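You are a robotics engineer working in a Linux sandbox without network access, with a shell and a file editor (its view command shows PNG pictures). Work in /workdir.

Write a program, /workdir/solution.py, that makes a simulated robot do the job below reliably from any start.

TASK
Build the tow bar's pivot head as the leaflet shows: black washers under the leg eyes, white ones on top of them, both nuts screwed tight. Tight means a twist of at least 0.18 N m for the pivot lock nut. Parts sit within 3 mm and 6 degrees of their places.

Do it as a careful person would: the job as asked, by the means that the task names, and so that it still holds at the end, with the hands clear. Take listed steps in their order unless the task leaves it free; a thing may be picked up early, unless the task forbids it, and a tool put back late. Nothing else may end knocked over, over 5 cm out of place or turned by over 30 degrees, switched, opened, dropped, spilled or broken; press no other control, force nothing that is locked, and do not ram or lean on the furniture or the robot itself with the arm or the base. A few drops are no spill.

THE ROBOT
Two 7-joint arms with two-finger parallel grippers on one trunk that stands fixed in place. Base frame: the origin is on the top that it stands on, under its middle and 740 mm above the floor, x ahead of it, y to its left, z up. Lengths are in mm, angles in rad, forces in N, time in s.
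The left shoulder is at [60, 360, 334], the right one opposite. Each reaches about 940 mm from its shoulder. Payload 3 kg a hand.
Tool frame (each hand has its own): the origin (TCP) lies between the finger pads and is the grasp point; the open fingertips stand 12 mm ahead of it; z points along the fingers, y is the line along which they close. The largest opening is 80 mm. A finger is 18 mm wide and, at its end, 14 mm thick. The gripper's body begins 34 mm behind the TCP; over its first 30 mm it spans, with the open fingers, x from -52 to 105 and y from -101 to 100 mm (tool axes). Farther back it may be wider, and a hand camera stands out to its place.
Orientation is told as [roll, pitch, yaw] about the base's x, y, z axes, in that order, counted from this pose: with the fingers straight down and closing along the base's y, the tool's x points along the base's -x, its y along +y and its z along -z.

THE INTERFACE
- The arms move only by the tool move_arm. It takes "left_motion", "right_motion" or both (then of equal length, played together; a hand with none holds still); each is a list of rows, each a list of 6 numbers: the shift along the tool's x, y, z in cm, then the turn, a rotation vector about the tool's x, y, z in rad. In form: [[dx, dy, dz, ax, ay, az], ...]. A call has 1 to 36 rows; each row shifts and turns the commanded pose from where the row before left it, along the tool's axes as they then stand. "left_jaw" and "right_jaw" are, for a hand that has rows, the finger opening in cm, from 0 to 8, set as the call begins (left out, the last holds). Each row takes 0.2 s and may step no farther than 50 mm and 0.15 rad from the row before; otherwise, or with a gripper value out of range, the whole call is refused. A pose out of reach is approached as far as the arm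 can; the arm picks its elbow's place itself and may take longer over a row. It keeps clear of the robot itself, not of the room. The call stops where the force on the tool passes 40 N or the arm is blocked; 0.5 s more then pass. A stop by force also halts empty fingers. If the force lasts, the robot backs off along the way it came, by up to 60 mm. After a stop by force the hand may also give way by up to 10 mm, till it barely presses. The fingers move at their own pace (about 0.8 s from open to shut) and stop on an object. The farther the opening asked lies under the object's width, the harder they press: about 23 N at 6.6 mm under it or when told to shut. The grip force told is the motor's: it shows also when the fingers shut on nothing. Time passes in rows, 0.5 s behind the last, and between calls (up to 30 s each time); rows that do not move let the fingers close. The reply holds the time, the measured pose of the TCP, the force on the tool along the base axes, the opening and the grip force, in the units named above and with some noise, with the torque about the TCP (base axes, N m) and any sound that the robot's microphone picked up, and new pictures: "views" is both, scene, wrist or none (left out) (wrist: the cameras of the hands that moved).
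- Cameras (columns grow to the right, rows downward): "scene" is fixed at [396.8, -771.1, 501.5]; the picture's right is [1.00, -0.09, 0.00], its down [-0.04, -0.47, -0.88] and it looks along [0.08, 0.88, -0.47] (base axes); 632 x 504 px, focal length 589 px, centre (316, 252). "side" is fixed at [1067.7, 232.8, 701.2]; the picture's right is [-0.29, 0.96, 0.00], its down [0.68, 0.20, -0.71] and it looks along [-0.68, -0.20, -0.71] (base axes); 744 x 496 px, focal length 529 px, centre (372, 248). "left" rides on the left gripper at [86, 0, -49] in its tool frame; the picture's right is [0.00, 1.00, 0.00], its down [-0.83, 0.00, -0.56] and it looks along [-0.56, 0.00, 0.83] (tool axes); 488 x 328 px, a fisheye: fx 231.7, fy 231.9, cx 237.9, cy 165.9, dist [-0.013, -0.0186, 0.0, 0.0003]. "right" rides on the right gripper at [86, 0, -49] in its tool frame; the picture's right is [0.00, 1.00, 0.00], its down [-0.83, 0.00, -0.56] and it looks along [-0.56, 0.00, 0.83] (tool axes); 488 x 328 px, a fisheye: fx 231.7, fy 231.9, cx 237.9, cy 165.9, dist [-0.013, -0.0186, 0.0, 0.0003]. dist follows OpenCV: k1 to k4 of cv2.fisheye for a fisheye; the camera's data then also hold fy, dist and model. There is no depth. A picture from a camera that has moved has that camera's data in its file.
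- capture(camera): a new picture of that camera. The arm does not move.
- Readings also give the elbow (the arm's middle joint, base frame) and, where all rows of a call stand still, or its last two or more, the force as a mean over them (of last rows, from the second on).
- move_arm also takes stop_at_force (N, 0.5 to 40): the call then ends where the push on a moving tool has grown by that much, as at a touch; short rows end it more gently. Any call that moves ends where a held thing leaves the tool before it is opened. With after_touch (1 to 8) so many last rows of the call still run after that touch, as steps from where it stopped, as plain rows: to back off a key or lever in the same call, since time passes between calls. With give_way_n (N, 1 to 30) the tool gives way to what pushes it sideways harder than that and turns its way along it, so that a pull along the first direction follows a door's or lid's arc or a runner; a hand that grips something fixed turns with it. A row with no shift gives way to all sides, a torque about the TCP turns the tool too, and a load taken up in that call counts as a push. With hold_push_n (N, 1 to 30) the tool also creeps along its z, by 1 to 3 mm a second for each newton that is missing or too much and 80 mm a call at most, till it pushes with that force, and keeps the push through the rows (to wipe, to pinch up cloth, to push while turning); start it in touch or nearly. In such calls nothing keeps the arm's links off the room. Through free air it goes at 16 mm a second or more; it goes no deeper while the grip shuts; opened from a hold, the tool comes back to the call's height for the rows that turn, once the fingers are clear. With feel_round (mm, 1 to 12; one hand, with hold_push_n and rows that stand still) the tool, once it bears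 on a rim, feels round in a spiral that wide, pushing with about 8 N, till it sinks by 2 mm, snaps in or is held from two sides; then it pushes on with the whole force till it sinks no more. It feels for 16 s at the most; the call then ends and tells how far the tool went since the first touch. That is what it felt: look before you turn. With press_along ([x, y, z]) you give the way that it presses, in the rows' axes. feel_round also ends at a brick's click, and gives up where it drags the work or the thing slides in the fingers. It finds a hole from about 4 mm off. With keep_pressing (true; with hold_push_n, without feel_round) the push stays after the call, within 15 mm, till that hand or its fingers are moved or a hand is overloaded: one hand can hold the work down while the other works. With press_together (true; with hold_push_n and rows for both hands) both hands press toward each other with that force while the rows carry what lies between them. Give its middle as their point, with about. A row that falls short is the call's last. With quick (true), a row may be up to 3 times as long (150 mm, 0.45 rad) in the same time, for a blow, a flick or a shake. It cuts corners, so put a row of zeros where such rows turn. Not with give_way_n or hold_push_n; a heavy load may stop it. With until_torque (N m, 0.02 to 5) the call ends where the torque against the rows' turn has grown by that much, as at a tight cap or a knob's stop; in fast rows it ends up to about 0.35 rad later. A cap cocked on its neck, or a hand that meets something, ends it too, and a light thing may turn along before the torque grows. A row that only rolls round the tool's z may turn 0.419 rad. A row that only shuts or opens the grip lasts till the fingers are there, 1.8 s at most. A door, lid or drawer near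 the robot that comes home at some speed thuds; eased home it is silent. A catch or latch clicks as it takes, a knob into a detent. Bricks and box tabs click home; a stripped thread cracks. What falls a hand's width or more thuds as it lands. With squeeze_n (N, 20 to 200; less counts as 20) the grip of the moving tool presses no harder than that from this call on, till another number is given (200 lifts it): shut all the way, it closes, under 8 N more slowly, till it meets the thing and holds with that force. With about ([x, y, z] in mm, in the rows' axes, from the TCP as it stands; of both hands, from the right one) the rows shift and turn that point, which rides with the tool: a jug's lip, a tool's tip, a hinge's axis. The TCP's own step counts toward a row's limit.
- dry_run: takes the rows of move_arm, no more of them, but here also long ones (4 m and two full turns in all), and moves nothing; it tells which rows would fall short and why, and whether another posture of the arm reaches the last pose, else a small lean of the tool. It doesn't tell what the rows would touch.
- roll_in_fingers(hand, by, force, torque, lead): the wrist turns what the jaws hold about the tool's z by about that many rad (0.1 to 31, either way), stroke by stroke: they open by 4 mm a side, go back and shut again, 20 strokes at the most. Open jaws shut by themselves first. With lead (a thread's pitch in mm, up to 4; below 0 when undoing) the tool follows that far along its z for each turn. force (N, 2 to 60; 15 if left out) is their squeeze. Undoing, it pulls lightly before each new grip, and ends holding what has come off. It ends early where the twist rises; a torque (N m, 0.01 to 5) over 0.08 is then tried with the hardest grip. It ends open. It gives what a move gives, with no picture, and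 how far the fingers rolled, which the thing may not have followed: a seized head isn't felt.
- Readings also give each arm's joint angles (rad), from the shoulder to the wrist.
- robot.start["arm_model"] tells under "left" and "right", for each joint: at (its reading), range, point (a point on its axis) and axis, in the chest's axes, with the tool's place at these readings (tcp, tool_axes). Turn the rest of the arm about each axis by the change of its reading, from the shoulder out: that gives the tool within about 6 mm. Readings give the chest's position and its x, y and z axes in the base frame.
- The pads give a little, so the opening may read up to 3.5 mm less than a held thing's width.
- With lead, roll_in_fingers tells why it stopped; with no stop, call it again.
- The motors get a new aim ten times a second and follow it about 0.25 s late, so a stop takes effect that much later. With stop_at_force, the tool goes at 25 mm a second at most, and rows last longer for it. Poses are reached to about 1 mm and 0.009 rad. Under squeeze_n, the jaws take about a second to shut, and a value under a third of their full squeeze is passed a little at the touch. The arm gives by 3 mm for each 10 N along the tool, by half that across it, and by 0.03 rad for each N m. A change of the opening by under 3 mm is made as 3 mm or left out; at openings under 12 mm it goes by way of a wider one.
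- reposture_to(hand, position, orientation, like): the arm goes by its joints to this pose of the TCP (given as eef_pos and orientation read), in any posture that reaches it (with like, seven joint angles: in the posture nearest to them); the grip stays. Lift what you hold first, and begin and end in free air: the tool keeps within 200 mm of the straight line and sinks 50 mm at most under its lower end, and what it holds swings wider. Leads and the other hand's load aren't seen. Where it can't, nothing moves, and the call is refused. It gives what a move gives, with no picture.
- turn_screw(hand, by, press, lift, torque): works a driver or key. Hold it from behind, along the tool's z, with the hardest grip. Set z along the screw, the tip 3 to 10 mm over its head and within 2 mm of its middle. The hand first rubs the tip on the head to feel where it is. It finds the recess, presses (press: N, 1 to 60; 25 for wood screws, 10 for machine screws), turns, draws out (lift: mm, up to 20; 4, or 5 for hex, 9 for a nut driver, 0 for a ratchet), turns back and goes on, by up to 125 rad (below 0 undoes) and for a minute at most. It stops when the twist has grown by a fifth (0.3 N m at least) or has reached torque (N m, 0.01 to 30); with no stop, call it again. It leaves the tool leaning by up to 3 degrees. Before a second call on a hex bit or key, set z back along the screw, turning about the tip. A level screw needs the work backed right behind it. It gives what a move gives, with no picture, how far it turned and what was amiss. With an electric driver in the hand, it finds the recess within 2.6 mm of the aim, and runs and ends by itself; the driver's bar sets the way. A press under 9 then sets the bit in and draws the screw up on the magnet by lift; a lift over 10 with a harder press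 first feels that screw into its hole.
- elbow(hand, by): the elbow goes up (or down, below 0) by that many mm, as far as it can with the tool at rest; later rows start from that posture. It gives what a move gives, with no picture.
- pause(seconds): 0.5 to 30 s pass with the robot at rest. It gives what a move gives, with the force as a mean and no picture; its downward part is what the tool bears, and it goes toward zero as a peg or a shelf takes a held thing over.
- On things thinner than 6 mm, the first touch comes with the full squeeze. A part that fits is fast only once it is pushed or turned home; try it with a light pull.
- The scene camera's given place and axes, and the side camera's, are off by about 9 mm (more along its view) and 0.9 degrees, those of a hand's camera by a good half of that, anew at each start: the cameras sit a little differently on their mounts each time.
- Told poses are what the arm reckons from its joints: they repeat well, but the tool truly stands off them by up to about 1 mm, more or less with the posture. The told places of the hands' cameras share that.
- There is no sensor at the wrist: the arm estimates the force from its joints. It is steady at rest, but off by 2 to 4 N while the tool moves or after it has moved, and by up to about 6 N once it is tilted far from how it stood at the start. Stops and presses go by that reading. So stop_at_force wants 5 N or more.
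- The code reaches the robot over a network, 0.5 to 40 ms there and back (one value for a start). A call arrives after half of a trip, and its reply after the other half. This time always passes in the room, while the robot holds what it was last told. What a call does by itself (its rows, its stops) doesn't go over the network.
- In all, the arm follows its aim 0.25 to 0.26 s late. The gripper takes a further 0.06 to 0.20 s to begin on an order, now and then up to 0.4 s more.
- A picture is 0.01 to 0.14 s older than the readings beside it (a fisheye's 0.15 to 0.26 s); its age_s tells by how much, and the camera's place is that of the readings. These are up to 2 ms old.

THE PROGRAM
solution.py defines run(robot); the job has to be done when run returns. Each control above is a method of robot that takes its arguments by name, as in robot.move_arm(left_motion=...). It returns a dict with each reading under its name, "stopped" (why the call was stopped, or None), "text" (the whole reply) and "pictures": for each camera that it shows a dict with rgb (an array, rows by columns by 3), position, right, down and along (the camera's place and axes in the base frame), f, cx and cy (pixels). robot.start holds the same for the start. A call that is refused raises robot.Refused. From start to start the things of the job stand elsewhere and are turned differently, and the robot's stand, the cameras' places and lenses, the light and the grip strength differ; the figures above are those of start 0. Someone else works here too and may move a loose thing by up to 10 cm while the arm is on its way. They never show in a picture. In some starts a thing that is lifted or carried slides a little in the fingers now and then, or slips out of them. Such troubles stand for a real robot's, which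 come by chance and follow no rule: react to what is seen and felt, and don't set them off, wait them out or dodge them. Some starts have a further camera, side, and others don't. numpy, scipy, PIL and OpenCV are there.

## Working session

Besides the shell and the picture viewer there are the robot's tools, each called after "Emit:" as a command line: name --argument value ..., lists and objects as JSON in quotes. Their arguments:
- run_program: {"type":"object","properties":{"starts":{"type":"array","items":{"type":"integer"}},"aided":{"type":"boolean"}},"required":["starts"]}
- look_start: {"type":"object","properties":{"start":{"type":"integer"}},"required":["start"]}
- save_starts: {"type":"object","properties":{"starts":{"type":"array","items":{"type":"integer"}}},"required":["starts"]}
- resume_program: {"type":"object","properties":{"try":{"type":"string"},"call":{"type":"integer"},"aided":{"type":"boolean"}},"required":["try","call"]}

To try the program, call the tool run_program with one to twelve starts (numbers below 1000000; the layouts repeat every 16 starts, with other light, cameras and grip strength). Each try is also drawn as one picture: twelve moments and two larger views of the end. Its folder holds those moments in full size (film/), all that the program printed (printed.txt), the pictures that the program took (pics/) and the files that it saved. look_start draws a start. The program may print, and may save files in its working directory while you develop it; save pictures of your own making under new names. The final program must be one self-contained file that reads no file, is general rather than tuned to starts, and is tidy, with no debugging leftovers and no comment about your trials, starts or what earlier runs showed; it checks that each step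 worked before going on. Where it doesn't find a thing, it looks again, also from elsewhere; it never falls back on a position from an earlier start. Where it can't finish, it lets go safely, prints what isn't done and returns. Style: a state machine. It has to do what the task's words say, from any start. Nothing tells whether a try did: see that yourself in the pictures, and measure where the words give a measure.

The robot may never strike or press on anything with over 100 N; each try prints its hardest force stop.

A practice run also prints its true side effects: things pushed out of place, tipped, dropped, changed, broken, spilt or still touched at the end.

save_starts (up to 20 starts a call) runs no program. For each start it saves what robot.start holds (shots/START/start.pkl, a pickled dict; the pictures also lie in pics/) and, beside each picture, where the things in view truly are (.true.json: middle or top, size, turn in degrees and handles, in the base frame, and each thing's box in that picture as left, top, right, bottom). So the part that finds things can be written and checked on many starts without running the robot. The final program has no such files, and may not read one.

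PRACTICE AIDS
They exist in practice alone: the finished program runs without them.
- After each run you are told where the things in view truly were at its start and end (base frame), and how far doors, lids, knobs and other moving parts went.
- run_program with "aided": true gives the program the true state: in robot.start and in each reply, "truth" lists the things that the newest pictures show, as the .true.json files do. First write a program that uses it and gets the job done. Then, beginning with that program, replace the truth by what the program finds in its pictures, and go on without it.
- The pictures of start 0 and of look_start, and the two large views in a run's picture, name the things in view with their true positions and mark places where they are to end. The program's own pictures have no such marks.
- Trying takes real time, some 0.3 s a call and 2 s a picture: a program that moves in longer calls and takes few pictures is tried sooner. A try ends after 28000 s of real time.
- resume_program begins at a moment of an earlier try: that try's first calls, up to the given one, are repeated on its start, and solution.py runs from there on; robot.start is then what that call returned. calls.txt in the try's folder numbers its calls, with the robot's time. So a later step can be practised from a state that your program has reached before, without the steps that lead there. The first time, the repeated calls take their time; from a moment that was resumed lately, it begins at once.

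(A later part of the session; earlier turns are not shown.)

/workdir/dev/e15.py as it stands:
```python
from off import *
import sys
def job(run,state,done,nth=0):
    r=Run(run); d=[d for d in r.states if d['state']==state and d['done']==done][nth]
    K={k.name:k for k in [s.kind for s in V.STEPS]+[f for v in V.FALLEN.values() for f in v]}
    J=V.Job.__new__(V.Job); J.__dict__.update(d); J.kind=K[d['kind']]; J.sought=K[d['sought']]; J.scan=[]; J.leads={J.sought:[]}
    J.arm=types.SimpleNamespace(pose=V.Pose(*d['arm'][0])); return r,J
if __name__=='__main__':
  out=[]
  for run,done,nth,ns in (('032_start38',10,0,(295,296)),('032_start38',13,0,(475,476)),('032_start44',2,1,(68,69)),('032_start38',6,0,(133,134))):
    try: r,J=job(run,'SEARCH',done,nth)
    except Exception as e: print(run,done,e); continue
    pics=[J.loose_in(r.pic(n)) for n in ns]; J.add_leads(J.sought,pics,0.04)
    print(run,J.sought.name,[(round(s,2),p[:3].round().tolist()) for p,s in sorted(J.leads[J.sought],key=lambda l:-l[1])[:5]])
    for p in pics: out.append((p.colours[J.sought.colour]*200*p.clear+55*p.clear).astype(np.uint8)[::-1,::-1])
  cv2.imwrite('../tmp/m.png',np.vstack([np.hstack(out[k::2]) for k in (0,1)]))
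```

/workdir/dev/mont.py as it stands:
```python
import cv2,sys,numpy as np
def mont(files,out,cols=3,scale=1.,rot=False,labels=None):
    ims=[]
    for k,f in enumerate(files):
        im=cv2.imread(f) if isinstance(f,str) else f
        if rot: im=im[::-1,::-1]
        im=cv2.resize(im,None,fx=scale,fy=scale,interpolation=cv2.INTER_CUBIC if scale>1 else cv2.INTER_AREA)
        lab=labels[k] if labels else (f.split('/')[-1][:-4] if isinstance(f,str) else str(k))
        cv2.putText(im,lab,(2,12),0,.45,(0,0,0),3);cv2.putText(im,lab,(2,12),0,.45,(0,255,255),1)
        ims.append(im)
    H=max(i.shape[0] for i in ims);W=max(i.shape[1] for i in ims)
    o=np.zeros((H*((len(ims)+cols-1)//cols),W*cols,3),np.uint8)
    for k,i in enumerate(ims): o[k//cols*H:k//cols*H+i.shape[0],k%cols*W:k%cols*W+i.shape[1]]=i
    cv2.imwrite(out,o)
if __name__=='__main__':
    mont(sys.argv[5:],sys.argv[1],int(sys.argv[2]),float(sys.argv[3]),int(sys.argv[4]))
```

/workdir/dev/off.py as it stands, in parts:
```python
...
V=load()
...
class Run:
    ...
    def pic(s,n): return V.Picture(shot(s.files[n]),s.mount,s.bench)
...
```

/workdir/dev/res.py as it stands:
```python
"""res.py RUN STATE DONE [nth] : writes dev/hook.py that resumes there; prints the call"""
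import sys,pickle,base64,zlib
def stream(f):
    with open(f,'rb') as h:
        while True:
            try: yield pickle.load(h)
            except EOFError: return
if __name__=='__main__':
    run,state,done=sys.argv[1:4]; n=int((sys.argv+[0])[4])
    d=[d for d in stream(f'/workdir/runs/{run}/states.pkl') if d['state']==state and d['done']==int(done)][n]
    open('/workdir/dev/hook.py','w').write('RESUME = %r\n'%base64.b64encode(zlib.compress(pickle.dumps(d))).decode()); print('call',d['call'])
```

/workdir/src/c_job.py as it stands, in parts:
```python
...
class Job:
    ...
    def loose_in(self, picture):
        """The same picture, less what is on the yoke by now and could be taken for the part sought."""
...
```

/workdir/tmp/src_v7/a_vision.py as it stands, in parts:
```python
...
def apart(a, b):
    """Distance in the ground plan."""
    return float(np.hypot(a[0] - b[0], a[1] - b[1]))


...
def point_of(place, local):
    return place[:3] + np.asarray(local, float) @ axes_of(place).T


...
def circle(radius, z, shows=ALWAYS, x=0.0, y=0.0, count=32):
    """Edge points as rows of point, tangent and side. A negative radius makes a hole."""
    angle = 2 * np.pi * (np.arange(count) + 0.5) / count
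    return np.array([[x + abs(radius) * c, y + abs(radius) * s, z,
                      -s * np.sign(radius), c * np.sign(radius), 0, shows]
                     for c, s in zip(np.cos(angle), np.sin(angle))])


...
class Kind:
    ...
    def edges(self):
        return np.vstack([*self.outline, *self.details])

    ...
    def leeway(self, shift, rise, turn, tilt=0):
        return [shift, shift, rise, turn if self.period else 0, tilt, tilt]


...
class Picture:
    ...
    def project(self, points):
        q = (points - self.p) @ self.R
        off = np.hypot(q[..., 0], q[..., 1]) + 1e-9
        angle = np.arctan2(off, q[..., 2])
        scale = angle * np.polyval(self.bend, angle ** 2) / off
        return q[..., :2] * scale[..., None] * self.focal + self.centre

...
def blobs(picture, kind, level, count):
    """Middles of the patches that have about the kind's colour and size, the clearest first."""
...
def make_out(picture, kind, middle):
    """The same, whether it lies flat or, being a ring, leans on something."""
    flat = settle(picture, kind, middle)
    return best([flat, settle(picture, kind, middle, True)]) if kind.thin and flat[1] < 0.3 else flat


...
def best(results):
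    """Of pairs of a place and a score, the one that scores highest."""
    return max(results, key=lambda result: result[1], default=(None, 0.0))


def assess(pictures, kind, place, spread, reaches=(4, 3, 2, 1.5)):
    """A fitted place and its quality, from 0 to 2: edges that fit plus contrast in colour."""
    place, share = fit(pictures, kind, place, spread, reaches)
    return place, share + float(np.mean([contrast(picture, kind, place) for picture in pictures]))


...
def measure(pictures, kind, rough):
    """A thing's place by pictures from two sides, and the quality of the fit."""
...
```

Emit:
run_program --starts '[96,99,100,101,102,104,105,106,107,108,109,118]'

```text
start 96: the program ran to its end; ended at 1017 s after 659 calls; force stops 0; side effects: none; picture: runs/046_start96/film.png
truly, at the start (base frame, mm): tow bar yoke middle [396.0, 43.0, 37.0], turned 45.0 degrees; pivot bushing middle [134.0, -148.0, 20.0], turned 45.0 degrees; black thrust washer middle [290.0, -283.0, 15.0], turned 45.0 degrees; leg eye middle [614.0, 110.0, 16.0], turned 45.0 degrees; white thrust washer middle [237.0, -230.0, 15.0], turned 45.0 degrees; pivot bolt washer middle [388.0, -278.0, 2.0], turned 96.0 degrees; pivot bushing middle [219.0, -64.0, 20.0], turned 45.0 degrees; black thrust washer middle [354.0, -219.0, 15.0], turned 45.0 degrees; leg eye middle [668.0, 164.0, 16.0], turned 45.0 degrees; white thrust washer middle [301.0, -166.0, 15.0], turned 45.0 degrees; pivot bolt washer middle [304.0, -35.0, 2.0], turned -50.0 degrees; leg bumper middle [177.0, -106.0, 18.0], turned 45.0 degrees; yoke top plate middle [569.0, 251.0, 17.0], turned 45.0 degrees; pivot lock nut middle [749.0, 176.0, 12.0], turned 45.0 degrees; pivot lock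 nut middle [696.0, 229.0, 12.0], turned 45.0 degrees; pivot leg tray middle [629.0, 191.0, 7.0], turned 45.0 degrees
truly, at the end (base frame, mm): tow bar yoke middle [395.0, 43.0, 37.0], turned 45.0 degrees; pivot bushing middle [410.0, -37.0, 27.0], turned 177.0 degrees; black thrust washer middle [475.0, 28.0, 14.0], turned -77.0 degrees; leg eye middle [425.0, -68.0, 27.0], turned 27.0 degrees; white thrust washer middle [475.0, 28.0, 41.0], turned -77.0 degrees; pivot bolt washer middle [476.0, 28.0, 52.0], turned -2.0 degrees; pivot bushing middle [475.0, 28.0, 27.0], turned -87.0 degrees; black thrust washer middle [410.0, -37.0, 14.0], turned 165.0 degrees; leg eye middle [506.0, 13.0, 27.0], turned 63.0 degrees; white thrust washer middle [410.0, -37.0, 41.0], turned 164.0 degrees; pivot bolt washer middle [410.0, -37.0, 52.0], turned -23.0 degrees; leg bumper middle [443.0, -4.0, 26.0], turned 90.0 degrees; yoke top plate middle [443.0, -4.0, 47.0], turned 45.0 degrees; pivot lock nut middle [475.0, 28.0, 62.0], turned -127.0 degrees; pivot lock nut middle [410.0, -37.0, 62.0], turned -128.0 degrees; pivot leg tray middle [629.0, 191.0, 7.0], turned 45.0 degrees
The pivot head is built and both nuts are tight.

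start 99: the program ran to its end; ended at 1064 s after 707 calls; force stops 0; side effects: none; picture: runs/046_start99/film.png
truly, at the start (base frame, mm): tow bar yoke middle [396.0, 18.0, 37.0], turned 40.0 degrees; pivot bushing middle [134.0, -148.0, 20.0], turned 45.0 degrees; black thrust washer middle [290.0, -283.0, 15.0], turned 45.0 degrees; leg eye middle [614.0, 110.0, 16.0], turned 45.0 degrees; white thrust washer middle [237.0, -230.0, 15.0], turned 45.0 degrees; pivot bolt washer middle [360.0, -316.0, 2.0], turned -1.0 degrees; pivot bushing middle [219.0, -64.0, 20.0], turned 45.0 degrees; black thrust washer middle [354.0, -219.0, 15.0], turned 45.0 degrees; leg eye middle [668.0, 164.0, 16.0], turned 45.0 degrees; white thrust washer middle [301.0, -166.0, 15.0], turned 45.0 degrees; pivot bolt washer middle [332.0, -101.0, 9.0], turned -36.0 degrees; leg bumper middle [177.0, -106.0, 18.0], turned 45.0 degrees; yoke top plate middle [569.0, 251.0, 17.0], turned 45.0 degrees; pivot lock nut middle [749.0, 176.0, 12.0], turned 45.0 degrees; pivot lock nut middle [696.0, 229.0, 12.0], turned 45.0 degrees; pivot leg tray middle [629.0, 191.0, 7.0], turned 45.0 degrees
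truly, at the end (base frame, mm): tow bar yoke middle [396.0, 18.0, 37.0], turned 40.0 degrees; pivot bushing middle [403.0, -62.0, 27.0], turned 171.0 degrees; black thrust washer middle [403.0, -63.0, 14.0], turned 161.0 degrees; leg eye middle [416.0, -95.0, 27.0], turned 22.0 degrees; white thrust washer middle [474.0, -4.0, 41.0], turned -63.0 degrees; pivot bolt washer middle [403.0, -62.0, 52.0], turned -114.0 degrees; pivot bushing middle [473.0, -4.0, 27.0], turned -93.0 degrees; black thrust washer middle [473.0, -4.0, 14.0], turned -64.0 degrees; leg eye middle [503.0, -23.0, 27.0], turned 57.0 degrees; white thrust washer middle [403.0, -63.0, 41.0], turned 161.0 degrees; pivot bolt washer middle [474.0, -4.0, 52.0], turned 110.0 degrees; leg bumper middle [438.0, -33.0, 26.0], turned 85.0 degrees; yoke top plate middle [438.0, -33.0, 47.0], turned 39.0 degrees; pivot lock nut middle [474.0, -4.0, 62.0], turned -134.0 degrees; pivot lock nut middle [403.0, -63.0, 62.0], turned 166.0 degrees; pivot washer tray middle [255.0, -184.0, 7.0], turned 45.0 degrees
The pivot head is built and both nuts are tight.

start 100: the program ran to its end; ended at 1503 s after 1341 calls; force stops 0; side effects: none; picture: runs/046_start100/film.png
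truly, at the start (base frame, mm): tow bar yoke middle [406.0, 15.0, 37.0], turned 45.0 degrees; pivot bushing middle [137.0, -159.0, 20.0], turned 46.0 degrees; black thrust washer middle [295.0, -290.0, 15.0], turned 46.0 degrees; leg eye middle [614.0, 110.0, 16.0], turned 45.0 degrees; white thrust washer middle [241.0, -238.0, 15.0], turned 46.0 degrees; pivot bolt washer middle [587.0, -77.0, 2.0], turned -159.0 degrees; pivot bushing middle [220.0, -72.0, 20.0], turned 46.0 degrees; black thrust washer middle [357.0, -225.0, 15.0], turned 46.0 degrees; leg eye middle [668.0, 164.0, 16.0], turned 45.0 degrees; white thrust washer middle [303.0, -173.0, 15.0], turned 46.0 degrees; pivot bolt washer middle [360.0, -107.0, 2.0], turned 167.0 degrees; leg bumper middle [178.0, -116.0, 18.0], turned 46.0 degrees; yoke top plate middle [569.0, 251.0, 17.0], turned 45.0 degrees; pivot lock nut middle [749.0, 176.0, 12.0], turned 45.0 degrees; pivot lock nut middle [696.0, 229.0, 12.0], turned 45.0 degrees; pivot leg tray middle [629.0, 191.0, 7.0], turned 45.0 degrees
truly, at the end (base frame, mm): tow bar yoke middle [407.0, 15.0, 37.0], turned 45.0 degrees; pivot bushing middle [421.0, -65.0, 28.0], turned -124.0 degrees; black thrust washer middle [422.0, -65.0, 14.0], turned 124.0 degrees; leg eye middle [437.0, -95.0, 27.0], turned 26.0 degrees; white thrust washer middle [487.0, 0.0, 41.0], turned -52.0 degrees; pivot bolt washer middle [486.0, 1.0, 53.0], turned 142.0 degrees; pivot bushing middle [486.0, 1.0, 28.0], turned -87.0 degrees; black thrust washer middle [486.0, 1.0, 14.0], turned -28.0 degrees; leg eye middle [516.0, -15.0, 27.0], turned 63.0 degrees; white thrust washer middle [421.0, -65.0, 41.0], turned 176.0 degrees; pivot bolt washer middle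 [362.0, -103.0, 2.0], turned 167.0 degrees; leg bumper middle [454.0, -32.0, 26.0], turned 91.0 degrees; yoke top plate middle [454.0, -32.0, 47.0], turned 45.0 degrees; pivot lock nut middle [749.0, 176.0, 12.0], turned 45.0 degrees; pivot lock nut middle [696.0, 229.0, 12.0], turned 45.0 degrees; white bullet plug middle [-86.0, -189.0, 7.0], turned -135.0 degrees
Stopped: could not find the next part. Not done: bolt washer, lock nut, lock nut

start 101: the program ran to its end; ended at 1236 s after 980 calls; force stops 0; side effects: none; picture: runs/046_start101/film.png
truly, at the start (base frame, mm): tow bar yoke middle [350.0, -13.0, 37.0], turned 44.0 degrees; pivot bushing middle [103.0, -196.0, 20.0], turned 46.0 degrees; black thrust washer middle [262.0, -327.0, 15.0], turned 46.0 degrees; leg eye middle [579.0, 75.0, 16.0], turned 45.0 degrees; white thrust washer middle [207.0, -275.0, 15.0], turned 46.0 degrees; pivot bolt washer middle [458.0, -199.0, 2.0], turned -39.0 degrees; pivot bushing middle [185.0, -109.0, 20.0], turned 46.0 degrees; black thrust washer middle [324.0, -261.0, 15.0], turned 46.0 degrees; leg eye middle [633.0, 128.0, 16.0], turned 45.0 degrees; white thrust washer middle [269.0, -210.0, 15.0], turned 46.0 degrees; pivot bolt washer middle [250.0, -153.0, 6.0], turned -17.0 degrees; leg bumper middle [144.0, -153.0, 18.0], turned 46.0 degrees; yoke top plate middle [534.0, 216.0, 17.0], turned 45.0 degrees; pivot lock nut middle [713.0, 141.0, 12.0], turned 45.0 degrees; pivot lock nut middle [660.0, 194.0, 12.0], turned 45.0 degrees; pivot leg tray middle [594.0, 156.0, 7.0], turned 45.0 degrees
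truly, at the end (base frame, mm): tow bar yoke middle [347.0, -10.0, 37.0], turned 44.0 degrees; pivot bushing middle [361.0, -89.0, 27.0], turned -157.0 degrees; black thrust washer middle [361.0, -88.0, 14.0], turned 143.0 degrees; leg eye middle [376.0, -120.0, 27.0], turned 26.0 degrees; white thrust washer middle [361.0, -89.0, 41.0], turned -165.0 degrees; pivot bolt washer middle [361.0, -89.0, 52.0], turned -177.0 degrees; pivot bushing middle [426.0, -25.0, 27.0], turned -79.0 degrees; black thrust washer middle [426.0, -25.0, 14.0], turned -77.0 degrees; leg eye middle [457.0, -41.0, 27.0], turned 62.0 degrees; white thrust washer middle [427.0, -25.0, 41.0], turned -58.0 degrees; pivot bolt washer middle [426.0, -25.0, 52.0], turned 176.0 degrees; leg bumper middle [394.0, -57.0, 26.0], turned 106.0 degrees; yoke top plate middle [394.0, -57.0, 47.0], turned 44.0 degrees; pivot lock nut middle [361.0, -89.0, 62.0], turned 52.0 degrees; pivot lock nut middle [427.0, -25.0, 62.0], turned -128.0 degrees; pivot washer tray middle [224.0, -229.0, 7.0], turned 46.0 degrees
The pivot head is built and both nuts are tight.

start 102: the program ran to its end; ended at 1191 s after 1181 calls; force stops 0; side effects: none; picture: runs/046_start102/film.png
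truly, at the start (base frame, mm): tow bar yoke middle [374.0, 8.0, 37.0], turned 48.0 degrees; pivot bushing middle [134.0, -148.0, 20.0], turned 45.0 degrees; black thrust washer middle [290.0, -283.0, 15.0], turned 45.0 degrees; leg eye middle [614.0, 110.0, 16.0], turned 45.0 degrees; white thrust washer middle [237.0, -230.0, 15.0], turned 45.0 degrees; pivot bolt washer middle [142.0, -276.0, 2.0], turned 73.0 degrees; pivot bushing middle [219.0, -64.0, 20.0], turned 45.0 degrees; black thrust washer middle [354.0, -219.0, 15.0], turned 45.0 degrees; leg eye middle [668.0, 164.0, 16.0], turned 45.0 degrees; white thrust washer middle [301.0, -166.0, 15.0], turned 45.0 degrees; pivot bolt washer middle [231.0, 68.0, 2.0], turned -83.0 degrees; leg bumper middle [177.0, -106.0, 18.0], turned 45.0 degrees; yoke top plate middle [569.0, 251.0, 17.0], turned 45.0 degrees; pivot lock nut middle [749.0, 176.0, 12.0], turned 45.0 degrees; pivot lock nut middle [696.0, 229.0, 12.0], turned 45.0 degrees; pivot leg tray middle [629.0, 191.0, 7.0], turned 45.0 degrees
truly, at the end (base frame, mm): tow bar yoke middle [376.0, 10.0, 37.0], turned 49.0 degrees; pivot bushing middle [396.0, -68.0, 28.0], turned -178.0 degrees; black thrust washer middle [396.0, -68.0, 14.0], turned -71.0 degrees; leg eye middle [414.0, -97.0, 27.0], turned 32.0 degrees; white thrust washer middle [456.0, 2.0, 41.0], turned -72.0 degrees; pivot bolt washer middle [396.0, -68.0, 52.0], turned -150.0 degrees; pivot bushing middle [456.0, 2.0, 28.0], turned -83.0 degrees; black thrust washer middle [455.0, 2.0, 14.0], turned -55.0 degrees; leg eye middle [488.0, -11.0, 27.0], turned 67.0 degrees; white thrust washer middle [396.0, -68.0, 41.0], turned 171.0 degrees; pivot bolt washer middle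 [456.0, 1.0, 52.0], turned 9.0 degrees; leg bumper middle [426.0, -33.0, 26.0], turned 79.0 degrees; yoke top plate middle [426.0, -33.0, 47.0], turned 49.0 degrees; pivot lock nut middle [396.0, -68.0, 62.0], turned -177.0 degrees; pivot lock nut middle [456.0, 2.0, 62.0], turned -178.0 degrees; pivot washer tray middle [255.0, -184.0, 7.0], turned 45.0 degrees
The pivot head is built and both nuts are tight.

start 104: the program ran to its end; ended at 1154 s after 764 calls; force stops 0; side effects: none; picture: runs/046_start104/film.png
truly, at the start (base frame, mm): tow bar yoke middle [389.0, 14.0, 37.0], turned 48.0 degrees; pivot bushing middle [135.0, -142.0, 20.0], turned 45.0 degrees; black thrust washer middle [290.0, -278.0, 15.0], turned 45.0 degrees; leg eye middle [614.0, 110.0, 16.0], turned 45.0 degrees; white thrust washer middle [237.0, -224.0, 15.0], turned 45.0 degrees; pivot bolt washer middle [47.0, -156.0, 2.0], turned -36.0 degrees; pivot bushing middle [221.0, -58.0, 20.0], turned 45.0 degrees; black thrust washer middle [354.0, -214.0, 15.0], turned 45.0 degrees; leg eye middle [668.0, 164.0, 16.0], turned 45.0 degrees; white thrust washer middle [301.0, -161.0, 15.0], turned 45.0 degrees; pivot bolt washer middle [235.0, 86.0, 2.0], turned 166.0 degrees; leg bumper middle [178.0, -100.0, 18.0], turned 45.0 degrees; yoke top plate middle [569.0, 251.0, 17.0], turned 45.0 degrees; pivot lock nut middle [749.0, 176.0, 12.0], turned 45.0 degrees; pivot lock nut middle [696.0, 229.0, 12.0], turned 45.0 degrees; pivot leg tray middle [629.0, 191.0, 7.0], turned 45.0 degrees
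truly, at the end (base frame, mm): tow bar yoke middle [388.0, 15.0, 37.0], turned 48.0 degrees; pivot bushing middle [406.0, -63.0, 27.0], turned -131.0 degrees; black thrust washer middle [407.0, -63.0, 14.0], turned 168.0 degrees; leg eye middle [424.0, -93.0, 27.0], turned 31.0 degrees; white thrust washer middle [407.0, -64.0, 41.0], turned 169.0 degrees; pivot bolt washer middle [407.0, -63.0, 52.0], turned 130.0 degrees; pivot bushing middle [468.0, 5.0, 27.0], turned -85.0 degrees; black thrust washer middle [468.0, 5.0, 14.0], turned -74.0 degrees; leg eye middle [500.0, -10.0, 27.0], turned 65.0 degrees; white thrust washer middle [469.0, 5.0, 41.0], turned -56.0 degrees; pivot bolt washer middle [468.0, 4.0, 52.0], turned -103.0 degrees; leg bumper middle [437.0, -30.0, 26.0], turned 78.0 degrees; yoke top plate middle [438.0, -29.0, 47.0], turned 47.0 degrees; pivot lock nut middle [407.0, -64.0, 62.0], turned 175.0 degrees; pivot lock nut middle [468.0, 5.0, 62.0], turned -126.0 degrees; pivot washer tray middle [255.0, -178.0, 7.0], turned 45.0 degrees
The pivot head is built and both nuts are tight.

start 105: the program ran to its end; ended at 1139 s after 1023 calls; force stops 0; side effects: none; picture: runs/046_start105/film.png
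truly, at the start (base frame, mm): tow bar yoke middle [339.0, -24.0, 37.0], turned 44.0 degrees; pivot bushing middle [108.0, -201.0, 20.0], turned 47.0 degrees; black thrust washer middle [269.0, -329.0, 15.0], turned 47.0 degrees; leg eye middle [579.0, 75.0, 16.0], turned 45.0 degrees; white thrust washer middle [213.0, -279.0, 15.0], turned 47.0 degrees; pivot bolt washer middle [493.0, -175.0, 2.0], turned -87.0 degrees; pivot bushing middle [189.0, -113.0, 20.0], turned 47.0 degrees; black thrust washer middle [330.0, -263.0, 15.0], turned 47.0 degrees; leg eye middle [632.0, 128.0, 16.0], turned 45.0 degrees; white thrust washer middle [274.0, -212.0, 15.0], turned 47.0 degrees; pivot bolt washer middle [410.0, -200.0, 2.0], turned 82.0 degrees; leg bumper middle [148.0, -157.0, 18.0], turned 47.0 degrees; yoke top plate middle [534.0, 216.0, 17.0], turned 45.0 degrees; pivot lock nut middle [713.0, 141.0, 12.0], turned 45.0 degrees; pivot lock nut middle [660.0, 194.0, 12.0], turned 45.0 degrees; pivot leg tray middle [594.0, 156.0, 7.0], turned 45.0 degrees
truly, at the end (base frame, mm): tow bar yoke middle [338.0, -23.0, 37.0], turned 44.0 degrees; pivot bushing middle [351.0, -103.0, 28.0], turned 177.0 degrees; black thrust washer middle [351.0, -102.0, 14.0], turned 167.0 degrees; leg eye middle [366.0, -134.0, 27.0], turned 27.0 degrees; white thrust washer middle [418.0, -39.0, 41.0], turned -1.0 degrees; pivot bolt washer middle [351.0, -102.0, 53.0], turned -179.0 degrees; pivot bushing middle [417.0, -39.0, 27.0], turned -89.0 degrees; black thrust washer middle [417.0, -39.0, 14.0], turned -58.0 degrees; leg eye middle [448.0, -56.0, 27.0], turned 61.0 degrees; white thrust washer middle [351.0, -103.0, 41.0], turned -14.0 degrees; pivot bolt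 washer middle [418.0, -39.0, 52.0], turned 50.0 degrees; leg bumper middle [385.0, -71.0, 26.0], turned -165.0 degrees; yoke top plate middle [384.0, -70.0, 47.0], turned 44.0 degrees; pivot lock nut middle [399.0, -65.0, 59.0], turned 53.0 degrees; pivot lock nut middle [417.0, -39.0, 62.0], turned -131.0 degrees; pivot washer tray middle [229.0, -232.0, 7.0], turned 47.0 degrees
Stopped: could not fit the lock nut. Not done: lock nut

start 106: the program ran to its end; ended at 905 s after 8395 calls; force stops 0; side effects: none; picture: runs/046_start106/film.png
truly, at the start (base frame, mm): tow bar yoke middle [350.0, -18.0, 37.0], turned 43.0 degrees; pivot bushing middle [116.0, -194.0, 20.0], turned 38.0 degrees; black thrust washer middle [254.0, -346.0, 15.0], turned 38.0 degrees; leg eye middle [579.0, 75.0, 16.0], turned 45.0 degrees; white thrust washer middle [208.0, -287.0, 15.0], turned 38.0 degrees; pivot bolt washer middle [216.0, -352.0, 6.0], turned -171.0 degrees; pivot bushing middle [211.0, -120.0, 20.0], turned 38.0 degrees; black thrust washer middle [325.0, -291.0, 15.0], turned 38.0 degrees; leg eye middle [632.0, 128.0, 16.0], turned 45.0 degrees; white thrust washer middle [279.0, -232.0, 15.0], turned 38.0 degrees; pivot bolt washer middle [207.0, 35.0, 2.0], turned -114.0 degrees; leg bumper middle [163.0, -157.0, 18.0], turned 38.0 degrees; yoke top plate middle [534.0, 216.0, 17.0], turned 45.0 degrees; pivot lock nut middle [713.0, 141.0, 12.0], turned 45.0 degrees; pivot lock nut middle [660.0, 194.0, 12.0], turned 45.0 degrees; pivot leg tray middle [594.0, 156.0, 7.0], turned 45.0 degrees
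truly, at the end (base frame, mm): tow bar yoke middle [350.0, -18.0, 37.0], turned 43.0 degrees; pivot bushing middle [361.0, -98.0, 28.0], turned -175.0 degrees; black thrust washer middle [361.0, -98.0, 14.0], turned 82.0 degrees; leg eye middle [376.0, -129.0, 27.0], turned 25.0 degrees; white thrust washer middle [429.0, -36.0, 41.0], turned 93.0 degrees; pivot bolt washer middle [214.0, -349.0, 6.0], turned -172.0 degrees; pivot bushing middle [429.0, -35.0, 28.0], turned -97.0 degrees; black thrust washer middle [429.0, -35.0, 14.0], turned -56.0 degrees; leg eye middle [459.0, -52.0, 27.0], turned 61.0 degrees; white thrust washer middle [361.0, -97.0, 41.0], turned 170.0 degrees; pivot bolt washer middle [429.0, -35.0, 53.0], turned 122.0 degrees; leg bumper middle [395.0, -67.0, 26.0], turned 81.0 degrees; yoke top plate middle [396.0, -66.0, 47.0], turned 42.0 degrees; pivot lock nut middle [713.0, 141.0, 12.0], turned 45.0 degrees; pivot lock nut middle [660.0, 194.0, 12.0], turned 45.0 degrees; pivot washer tray middle [232.0, -242.0, 7.0], turned 36.0 degrees
Stopped: could not find the next part. Not done: bolt washer, lock nut, lock nut

start 107: the program ran to its end; ended at 461 s after 266 calls; force stops 1, the hardest at 40 N; side effects: none; picture: runs/046_start107/film.png
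truly, at the start (base frame, mm): tow bar yoke middle [401.0, 21.0, 37.0], turned 39.0 degrees; pivot bushing middle [114.0, -133.0, 20.0], turned 48.0 degrees; black thrust washer middle [276.0, -259.0, 15.0], turned 48.0 degrees; leg eye middle [614.0, 110.0, 16.0], turned 45.0 degrees; white thrust washer middle [220.0, -209.0, 15.0], turned 48.0 degrees; pivot bolt washer middle [293.0, -368.0, 2.0], turned -64.0 degrees; pivot bushing middle [194.0, -44.0, 20.0], turned 48.0 degrees; black thrust washer middle [336.0, -192.0, 15.0], turned 48.0 degrees; leg eye middle [668.0, 164.0, 16.0], turned 45.0 degrees; white thrust washer middle [281.0, -142.0, 15.0], turned 48.0 degrees; pivot bolt washer middle [506.0, -114.0, 2.0], turned 6.0 degrees; leg bumper middle [154.0, -88.0, 18.0], turned 48.0 degrees; yoke top plate middle [569.0, 251.0, 17.0], turned 45.0 degrees; pivot lock nut middle [749.0, 176.0, 12.0], turned 45.0 degrees; pivot lock nut middle [696.0, 229.0, 12.0], turned 45.0 degrees; brown bullet plug middle [546.0, 443.0, 7.0], turned -135.0 degrees
truly, at the end (base frame, mm): tow bar yoke middle [399.0, 22.0, 37.0], turned 39.0 degrees; pivot bushing middle [406.0, -58.0, 28.0], turned 175.0 degrees; black thrust washer middle [476.0, 0.0, 14.0], turned -68.0 degrees; leg eye middle [615.0, 111.0, 16.0], turned 45.0 degrees; white thrust washer middle [220.0, -209.0, 15.0], turned 48.0 degrees; pivot bolt washer middle [293.0, -368.0, 2.0], turned -64.0 degrees; pivot bushing middle [477.0, 0.0, 28.0], turned -93.0 degrees; black thrust washer middle [407.0, -58.0, 14.0], turned 145.0 degrees; leg eye middle [505.0, -19.0, 26.0], turned 57.0 degrees; white thrust washer middle [281.0, -142.0, 15.0], turned 48.0 degrees; pivot bolt washer middle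 [506.0, -114.0, 2.0], turned 6.0 degrees; leg bumper middle [441.0, -29.0, 26.0], turned 72.0 degrees; yoke top plate middle [569.0, 251.0, 17.0], turned 45.0 degrees; pivot lock nut middle [749.0, 176.0, 12.0], turned 45.0 degrees; pivot lock nut middle [696.0, 229.0, 12.0], turned 45.0 degrees; pivot leg tray middle [629.0, 191.0, 7.0], turned 45.0 degrees
Stopped: found no bare spot for the leg eye. Not done: leg eye, white thrust washer, white thrust washer, top plate, bolt washer, bolt washer, lock nut, lock nut

start 108: the program ran to its end; ended at 1157 s after 987 calls; force stops 0; side effects: none; picture: runs/046_start108/film.png
truly, at the start (base frame, mm): tow bar yoke middle [396.0, -1.0, 37.0], turned 61.0 degrees; pivot bushing middle [134.0, -148.0, 20.0], turned 45.0 degrees; black thrust washer middle [290.0, -283.0, 15.0], turned 45.0 degrees; leg eye middle [614.0, 110.0, 16.0], turned 45.0 degrees; white thrust washer middle [237.0, -230.0, 15.0], turned 45.0 degrees; pivot bolt washer middle [195.0, -379.0, 2.0], turned -44.0 degrees; pivot bushing middle [219.0, -64.0, 20.0], turned 45.0 degrees; black thrust washer middle [354.0, -219.0, 15.0], turned 45.0 degrees; leg eye middle [668.0, 164.0, 16.0], turned 45.0 degrees; white thrust washer middle [301.0, -166.0, 15.0], turned 45.0 degrees; pivot bolt washer middle [209.0, 39.0, 2.0], turned -80.0 degrees; leg bumper middle [177.0, -106.0, 18.0], turned 45.0 degrees; yoke top plate middle [569.0, 251.0, 17.0], turned 45.0 degrees; pivot lock nut middle [749.0, 176.0, 12.0], turned 45.0 degrees; pivot lock nut middle [696.0, 229.0, 12.0], turned 45.0 degrees; pivot leg tray middle [629.0, 191.0, 7.0], turned 45.0 degrees
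truly, at the end (base frame, mm): tow bar yoke middle [394.0, 0.0, 37.0], turned 61.0 degrees; pivot bushing middle [430.0, -72.0, 27.0], turned -169.0 degrees; black thrust washer middle [429.0, -71.0, 14.0], turned 162.0 degrees; leg eye middle [453.0, -98.0, 27.0], turned 41.0 degrees; white thrust washer middle [474.0, 8.0, 41.0], turned -60.0 degrees; pivot bolt washer middle [430.0, -72.0, 52.0], turned 89.0 degrees; pivot bushing middle [474.0, 8.0, 28.0], turned 168.0 degrees; black thrust washer middle [473.0, 8.0, 14.0], turned -44.0 degrees; leg eye middle [508.0, 1.0, 27.0], turned 78.0 degrees; white thrust washer middle [430.0, -72.0, 41.0], turned 166.0 degrees; pivot bolt washer middle [475.0, 9.0, 52.0], turned 159.0 degrees; leg bumper middle [452.0, -32.0, 26.0], turned 107.0 degrees; yoke top plate middle [451.0, -32.0, 47.0], turned 61.0 degrees; pivot lock nut middle [430.0, -72.0, 62.0], turned 145.0 degrees; pivot lock nut middle [474.0, 8.0, 62.0], turned -108.0 degrees; pivot washer tray middle [255.0, -184.0, 7.0], turned 45.0 degrees
The pivot head is built and both nuts are tight.

start 109: the program ran to its end; ended at 1270 s after 2991 calls; force stops 1, the hardest at 40 N; side effects: none; picture: runs/046_start109/film.png
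truly, at the start (base frame, mm): tow bar yoke middle [406.0, 30.0, 37.0], turned 44.0 degrees; pivot bushing middle [132.0, -142.0, 20.0], turned 46.0 degrees; black thrust washer middle [290.0, -274.0, 15.0], turned 46.0 degrees; leg eye middle [614.0, 110.0, 16.0], turned 45.0 degrees; white thrust washer middle [236.0, -222.0, 15.0], turned 46.0 degrees; pivot bolt washer middle [245.0, -391.0, 2.0], turned 150.0 degrees; pivot bushing middle [215.0, -56.0, 20.0], turned 46.0 degrees; black thrust washer middle [352.0, -209.0, 15.0], turned 46.0 degrees; leg eye middle [668.0, 164.0, 16.0], turned 45.0 degrees; white thrust washer middle [298.0, -157.0, 15.0], turned 46.0 degrees; pivot bolt washer middle [269.0, 81.0, 2.0], turned -136.0 degrees; leg bumper middle [173.0, -99.0, 18.0], turned 46.0 degrees; yoke top plate middle [569.0, 251.0, 17.0], turned 45.0 degrees; pivot lock nut middle [749.0, 176.0, 12.0], turned 45.0 degrees; pivot lock nut middle [696.0, 229.0, 12.0], turned 45.0 degrees; pivot leg tray middle [629.0, 191.0, 7.0], turned 45.0 degrees
truly, at the end (base frame, mm): tow bar yoke middle [406.0, 30.0, 37.0], turned 44.0 degrees; pivot bushing middle [418.0, -49.0, 27.0], turned -130.0 degrees; black thrust washer middle [418.0, -49.0, 14.0], turned 168.0 degrees; leg eye middle [435.0, -80.0, 27.0], turned 27.0 degrees; white thrust washer middle [419.0, -50.0, 41.0], turned -62.0 degrees; pivot bolt washer middle [418.0, -50.0, 52.0], turned -163.0 degrees; pivot bushing middle [484.0, 14.0, 27.0], turned -87.0 degrees; black thrust washer middle [484.0, 14.0, 14.0], turned -61.0 degrees; leg eye middle [516.0, -1.0, 27.0], turned 63.0 degrees; white thrust washer middle [485.0, 14.0, 41.0], turned -59.0 degrees; pivot bolt washer middle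 [484.0, 14.0, 52.0], turned 87.0 degrees; leg bumper middle [452.0, -18.0, 26.0], turned 76.0 degrees; yoke top plate middle [452.0, -17.0, 47.0], turned 44.0 degrees; pivot lock nut middle [419.0, -50.0, 62.0], turned 172.0 degrees; pivot lock nut middle [485.0, 14.0, 62.0], turned -128.0 degrees; pivot leg tray middle [629.0, 191.0, 7.0], turned 45.0 degrees
The pivot head is built and both nuts are tight.

start 118: the program ran to its end; ended at 1169 s after 1117 calls; force stops 0; side effects: none; picture: runs/046_start118/film.png
truly, at the start (base frame, mm): tow bar yoke middle [374.0, 8.0, 37.0], turned 48.0 degrees; pivot bushing middle [134.0, -148.0, 20.0], turned 45.0 degrees; black thrust washer middle [290.0, -283.0, 15.0], turned 45.0 degrees; leg eye middle [614.0, 110.0, 16.0], turned 45.0 degrees; white thrust washer middle [237.0, -230.0, 15.0], turned 45.0 degrees; pivot bolt washer middle [142.0, -276.0, 2.0], turned 73.0 degrees; pivot bushing middle [219.0, -64.0, 20.0], turned 45.0 degrees; black thrust washer middle [354.0, -219.0, 15.0], turned 45.0 degrees; leg eye middle [668.0, 164.0, 16.0], turned 45.0 degrees; white thrust washer middle [301.0, -166.0, 15.0], turned 45.0 degrees; pivot bolt washer middle [231.0, 68.0, 2.0], turned -83.0 degrees; leg bumper middle [177.0, -106.0, 18.0], turned 45.0 degrees; yoke top plate middle [569.0, 251.0, 17.0], turned 45.0 degrees; pivot lock nut middle [749.0, 176.0, 12.0], turned 45.0 degrees; pivot lock nut middle [696.0, 229.0, 12.0], turned 45.0 degrees; pivot leg tray middle [629.0, 191.0, 7.0], turned 45.0 degrees
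truly, at the end (base frame, mm): tow bar yoke middle [374.0, 9.0, 37.0], turned 48.0 degrees; pivot bushing middle [392.0, -70.0, 27.0], turned 179.0 degrees; black thrust washer middle [454.0, -1.0, 14.0], turned -73.0 degrees; leg eye middle [409.0, -100.0, 27.0], turned 30.0 degrees; white thrust washer middle [454.0, -2.0, 41.0], turned -57.0 degrees; pivot bolt washer middle [393.0, -69.0, 52.0], turned -138.0 degrees; pivot bushing middle [454.0, -1.0, 27.0], turned -85.0 degrees; black thrust washer middle [393.0, -70.0, 14.0], turned -57.0 degrees; leg eye middle [485.0, -16.0, 27.0], turned 66.0 degrees; white thrust washer middle [393.0, -70.0, 41.0], turned 169.0 degrees; pivot bolt washer middle [454.0, -2.0, 52.0], turned 8.0 degrees; leg bumper middle [423.0, -35.0, 26.0], turned 78.0 degrees; yoke top plate middle [423.0, -36.0, 47.0], turned 48.0 degrees; pivot lock nut middle [454.0, -2.0, 62.0], turned 177.0 degrees; pivot lock nut middle [392.0, -70.0, 62.0], turned 178.0 degrees; pivot washer tray middle [255.0, -184.0, 7.0], turned 45.0 degrees
The pivot head is built and both nuts are tight.
```

```bash
cd /workdir; cat dev/lg.py; python3 dev/lg.py 046_start107 | sed -n '/CHOOSE 6/,$p' | cut -c1-190 | head -50
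```

```text
"""lg.py RUN [from_done [to_done]] : compact log"""
import sys,re
run=sys.argv[1]; lo=int(sys.argv[2]) if len(sys.argv)>2 else 0; hi=int(sys.argv[3]) if len(sys.argv)>3 else 99
done=0; out=[]
for l in open(f'/workdir/runs/{run}/log.txt'):
    m=re.match(r'([A-Z_]+) (\d+) t=(\d+) #(\d+)',l)
    if m:
        done=int(m[2])
        if lo<=done<=hi and m[1] in('CHOOSE','SURVEY','GIVE_UP','FINISH'): out.append(f'\n{m[1][:3]}{done}#{m[4]}')
        elif lo<=done<=hi and m[1] in('RECOVER','SET_DOWN','LOCATE','HOOK','NUDGE','SEARCH','STRAIGHTEN'): out.append(f' {m[1][:3]}')
        continue
    if not lo<=done<=hi or 'stroke' in l or 'calibrated' in l or 'leaflet' in l: continue
    l=re.sub(r'stopped in row \d+ \(left hand\):? ?','',l.strip()); l=re.sub(r'; the commanded pose.*','',l).replace('the left tool went since the first touch','went').replace('the force on the tool changed by as much as was asked','touch')
    def r(m): return '['+' '.join(str(round(float(v))) for v in m[1].split())+']'
    m=re.match(r'(.*?) (\[.*?\]) ([\d.-]+) leaning (\[.*?\]) ([\d.-]+) (pic\d+)',l)
    if m: l=f'{m[2]}{m[3]}'+(f'~{m[4]}{m[5]}' if float(m[5])>float(m[3])+.1 else '')+'p'+m[6][3:]
    if l.startswith('above'): l=re.sub(r'moved \[.*?\]','',l).replace('above','ab')
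    if l.startswith('down'): l=re.sub(r'down \[\S+ \S+ (\S+)\] (\w).*',r'dn \1\2',l)
    if l.startswith('in hand'): l='ih '+l.split('moved ')[1]
    if l.startswith('lowered'): l=re.sub(r'lowered (\S+) (\w).*',r'lo \1\2',l)
    if l.startswith('yoke'): l='y '+re.sub(r'.*\] ','',l)
    if l.startswith('gripped'): l=re.sub(r'gripped (\S+) \S+',r'gr \1',l)
    l=re.sub(r'^[a-z ]+(\[\(.*?\)).*',r'\1]',l)
    if not l.startswith('leg'): l=re.sub(r'\[([-\d. ]+)\]',r,l); l=re.sub(r'( 0)+\]',']',l)
    l=re.sub(r'(\d)\.00\b',r'\1',l).replace('pic','p').replace('looked about','').replace('nothing there','none').replace('recover ','')
    out.append('|'+l.replace(', ',','))
print(''.join(out))
```

```bash
cd /workdir && sed -n '/CHOOSE 13/,$p' runs/046_start105/log.txt | cut -c1-170 | head -90
```

```text
CHOOSE 13 t=951 #914
lock nut [(0.22, 712, 143), (0.19, 711, 143), (0.16, 717, 140)]
INSPECT 13 t=951 #914
  lock nut [715.7 144.1 7.5 0.0] 1.51 leaning [715.9 143.3 7.4 0.0 -2.7 -0.8] 1.50 pic114
   lock nut [716.7 139.8 -2.1 116.2] 0.58 leaning [721.6 153.0 33.9 115.9 -6.7 13.8] 0.63 pic114
   lock nut [710.8 138.0 -0.3 15.1] 0.79 leaning [707.9 134.4 7.3 14.4 -33.6 28.8] 0.82 pic114
GRASP 13 t=956 #918
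  above [715.7 144.1 25.0] -105.51 0 moved [-0.5 1.1 0.0 0.0 0.0 0.0] 0.69 pic115
  down [-0.5 0.5 0.4] False [1.6 0.0 0.7]
  gripped 22.80 43.90 [0.4 0.8 -18.0 105.5 0.3 0.0]
CARRY 13 t=970 #926
  in hand [0.6 0.4 -18.0 0.0 0.3 -0.8] moved [0.1 0.4 0.1 0.0 0.3 -0.8] 0.60
  yoke [-0.2 0.0 0.1] 0.84 pic116
INSERT 13 t=975 #928
  lowered 76.12 True [-0.2 0.0 -0.1] [0.4 0.1]
  felt 69.02 [-3.7 -3.1] [2.3 -1.3 1.4]
  lowered 69.02 True [1.1 -0.6 1.1] [-3.7 -3.1]
  felt 68.92 [-3.7 -3.1] [0.0 -1.5 1.2]
  lowered 68.92 True [-0.6 -0.4 0.7] [-3.7 -3.1]
CARRY 13 t=994 #939
  in hand [0.5 0.5 -18.0 0.0 1.2 0.1] moved [-0.1 0.1 -0.0 0.0 0.9 0.9] 0.50
  yoke [0.2 0.4 0.3] 0.86 pic117
INSERT 13 t=996 #941
  lowered 76.09 True [0.7 -0.7 0.3] [-0.3 0.1]
  felt 68.89 [-4.4 -3.0] [0.7 -1.6 1.3]
  lowered 68.89 True [0.7 -1.1 1.0] [-4.4 -3.0]
  felt 68.89 [-4.4 -3.0] [0.7 -1.4 1.1]
  lowered 68.89 True [0.6 -1.3 0.9] [-4.4 -3.0]
CARRY 13 t=1015 #952
  in hand [0.6 0.2 -17.9 0.0 1.3 -0.5] moved [0.1 -0.3 0.1 0.0 0.2 -0.6] 0.53
  yoke [-0.2 0.1 -0.2] 0.83 pic118
INSERT 13 t=1016 #954
  lowered 76.16 True [-0.3 0.5 0.8] [0.6 0.3]
  felt 68.95 [-3.8 -3.4] [1.7 -0.5 2.1]
  lowered 68.95 True [1.4 -0.2 2.1] [-3.8 -3.4]
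  felt 68.86 [-3.8 -3.5] [0.4 -0.1 0.5]
  lowered 68.86 True [0.5 -0.1 0.6] [-3.8 -3.5]
CARRY 13 t=1036 #965
  in hand [0.9 0.1 -17.8 0.0 1.3 -1.3] moved [0.3 -0.0 0.1 0.0 -0.1 -0.8] 0.56
  yoke [0.2 0.0 -0.0] 0.79 pic119
INSERT 13 t=1038 #967
  lowered 76.28 True [0.2 -0.3 1.1] [0.2 -0.2]
  felt 68.98 [-3.9 -3.1] [0.1 -0.6 1.0]
  lowered 68.98 True [0.4 -0.1 0.5] [-3.9 -3.1]
  felt 68.88 [-4.2 -3.1] [0.0 0.4 0.5]
  lowered 68.88 True [0.6 0.7 0.5] [-4.2 -3.1]
CARRY 13 t=1055 #975
  in hand [1.0 0.5 -17.6 0.0 0.8 -2.4] moved [0.2 0.4 0.2 0.0 -0.5 -1.1] 0.48
  yoke [-0.5 0.4 0.1] 0.79 pic120
INSERT 13 t=1056 #977
  lowered 76.38 True [-0.4 1.0 1.3] [-0.0 0.2]
  felt 69.48 [-3.6 -3.0] [0.1 -0.6 0.5]
  lowered 69.48 True [0.2 -0.1 0.6] [-3.6 -3.0]
  felt 69.38 [-3.6 -3.0] [0.3 -0.4 1.4]
  lowered 69.38 True [0.3 -0.4 1.5] [-3.6 -3.0]
CARRY 13 t=1074 #987
  in hand [0.7 0.5 -17.7 0.0 1.8 -2.5] moved [-0.3 -0.0 -0.1 0.0 1.0 -0.1] 0.58
  yoke [0.1 -0.2 -0.1] 0.83 pic121
INSERT 13 t=1076 #989
  lowered 76.45 True [0.2 0.9 0.5] [0.1 0.1]
  felt 69.25 [-3.9 -2.8] [0.9 -0.8 1.1]
  lowered 69.25 True [0.9 -0.2 0.9] [-3.9 -2.8]
  felt 69.25 [-4.1 -2.8] [-0.4 0.2 0.3]
  lowered 69.15 True [0.1 0.4 1.1] [-4.1 -2.8]
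CARRY 13 t=1094 #998
  in hand [0.8 0.8 -17.7 0.0 2.1 -1.6] moved [0.1 0.3 0.0 0.0 0.3 0.9] 0.54
  yoke [-0.2 0.5 0.1] 0.78 pic122
INSERT 13 t=1095 #1000
  lowered 76.36 True [0.3 0.6 0.5] [-0.1 -0.1]
  felt 69.46 [-4.1 -2.7] [0.1 0.5 0.6]
  lowered 69.46 True [0.1 1.1 0.3] [-4.1 -2.7]
  felt 69.36 [-4.2 -2.7] [0.7 0.0 1.2]
  lowered 69.36 True [0.6 0.0 1.1] [-4.2 -2.7]
CARRY 13 t=1112 #1008
  in hand [0.7 0.8 -17.8 0.0 2.2 -1.3] moved [-0.2 -0.0 -0.1 0.0 0.0 0.3] 0.64
  yoke [0.1 -0.1 -0.2] 0.76 pic123
INSERT 13 t=1114 #1010
  lowered 76.19 True [1.3 0.4 0.4] [-0.2 0.1]
  felt 69.18 [-4.4 -3.0] [0.9 0.5 1.2]
  lowered 69.18 True [1.1 0.8 0.8] [-4.4 -3.0]
  felt 69.09 [-4.4 -3.1] [1.4 -0.6 1.3]
  lowered 69.09 True [1.3 -0.3 1.4] [-4.4 -3.1]
CARRY 13 t=1132 #1018
  in hand [0.5 1.0 -17.8 0.0 2.1 -0.9] moved [-0.2 0.2 0.0 0.0 -0.0 0.4] 0.60
  yoke [-0.2 0.1 0.1] 0.82 pic124
INSERT 13 t=1133 #1020
Traceback (most recent call last):
  File "solution.py", line 1003, in run
    state = getattr(self, state.name.lower())()
  File "solution.py", line 1424, in insert
```

```bash
cd /workdir && python3 dev/lg.py 046_start107 6 | cut -c1-1500; grep -n "!!" runs/046_start107/log.txt | cut -c1-200; cat > dev/e24.py <<'E'
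from off import *
from e15 import job
r,J=job('046_start105','INSPECT',13)
pics=[J.loose_in(r.pic(n)) for n in (113,114)]
print([ (p.p.round(1)) for p in pics])
k=V.NUT
rough,sc=V.best(V.make_out(pics[0],k,m) for m in [J.part[:3],*[m for m in V.blobs(pics[0],k,J.part[2],12) if V.apart(m,J.part)<25]]); print(rough,sc)
print(V.measure(pics,k,rough))
for z in (0,2,4,6,8,10,13):
    sight=rough[:3]+16*V.UP-pics[0].p; o=rough[:3]+sight*(z-rough[2])/sight[2]
    a=V.assess(pics,k,[*o,0,0,0],k.leeway(4,0,4),(5,3,2,1.5)); b=V.assess(pics,k,[*o,0,0,0],k.leeway(4,6,4),(5,3,2,1.5)); print(z,a[0][:3].round(1),round(a[1],2),b[0][:3].round(1),round(b[1],2))
out=[]
for p in pics:
    c=p.project(np.array([713,141,15.])); im=p.rgb[int(c[1])-45:int(c[1])+45,int(c[0])-60:int(c[0])+60]
    im=cv2.resize(im,None,fx=6,fy=6,interpolation=cv2.INTER_CUBIC).clip(0,255).astype(np.uint8)[...,::-1].copy()
    for pl,col in ((np.array([715.7,144.1,7.5,0,0,0]),(0,0,255)),(np.array([713,141,4,0,0,0.]),(0,255,0))):
        for q in p.project(V.point_of(pl,k.edges[:,:3])): cv2.circle(im,(int((q[0]-int(c[0])+60.5)*6),int((q[1]-int(c[1])+45.5)*6)),1,col,-1)
    out.append(im)
cv2.imwrite('../tmp/m.png',np.hstack(out))
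E
cd dev; python3 e24.py
```

```text
CHO6#248|[(0.89,590,133)]|[590 134 4 45]1.69p61|ab [614 110 30] -44.98 0  0.68 p62|dn -0.1F|gr 25.60 [-35 -1 -26 90]|!! 264 move_arm the held thing left the tool SET|Traceback (most recent call last):|File "solution.py",line 1003,in run|state = getattr(self,state.name.lower())()|File "solution.py",line 1749,in set_down|raise Stuck(f"found no bare spot for the {self.kind.name}")|<run_path>.Stuck: found no bare spot for the leg eye|
GIV6#264
153:  !! 264 move_arm stopped in row 4 (left hand): the held thing left the tool; the commanded pose is now the measured one
[array([761.7, 194.5, 172.8]), array([792.6, 222.9, 129.6])]
[715.58257983 142.82957595   6.81763135   0.           0.
   0.        ] 0.7795668207108974
(array([715.74097684, 144.13672521,   7.46969636,   0.        ,
         0.        ,   0.        ]), np.float64(1.5109493415355684))
0 [713.5 140.9   0. ] 1.24 [713.9 141.7   2.3] 1.46
2 [713.9 141.6   2. ] 1.45 [714.9 143.2   5.3] 1.48
4 [714.5 142.1   4. ] 1.44 [715.7 144.1   7.5] 1.51
6 [714.8 143.    6. ] 1.58 [715.8 144.2   7.6] 1.49
8 [716.  144.4   8. ] 1.45 [715.9 144.3   7.7] 1.47
10 [717.2 146.   10. ] 1.17 [716.  144.4   7.9] 1.47
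13 [718.3 145.5  13. ] 0.82 [716.2 144.6   8.3] 1.44
```

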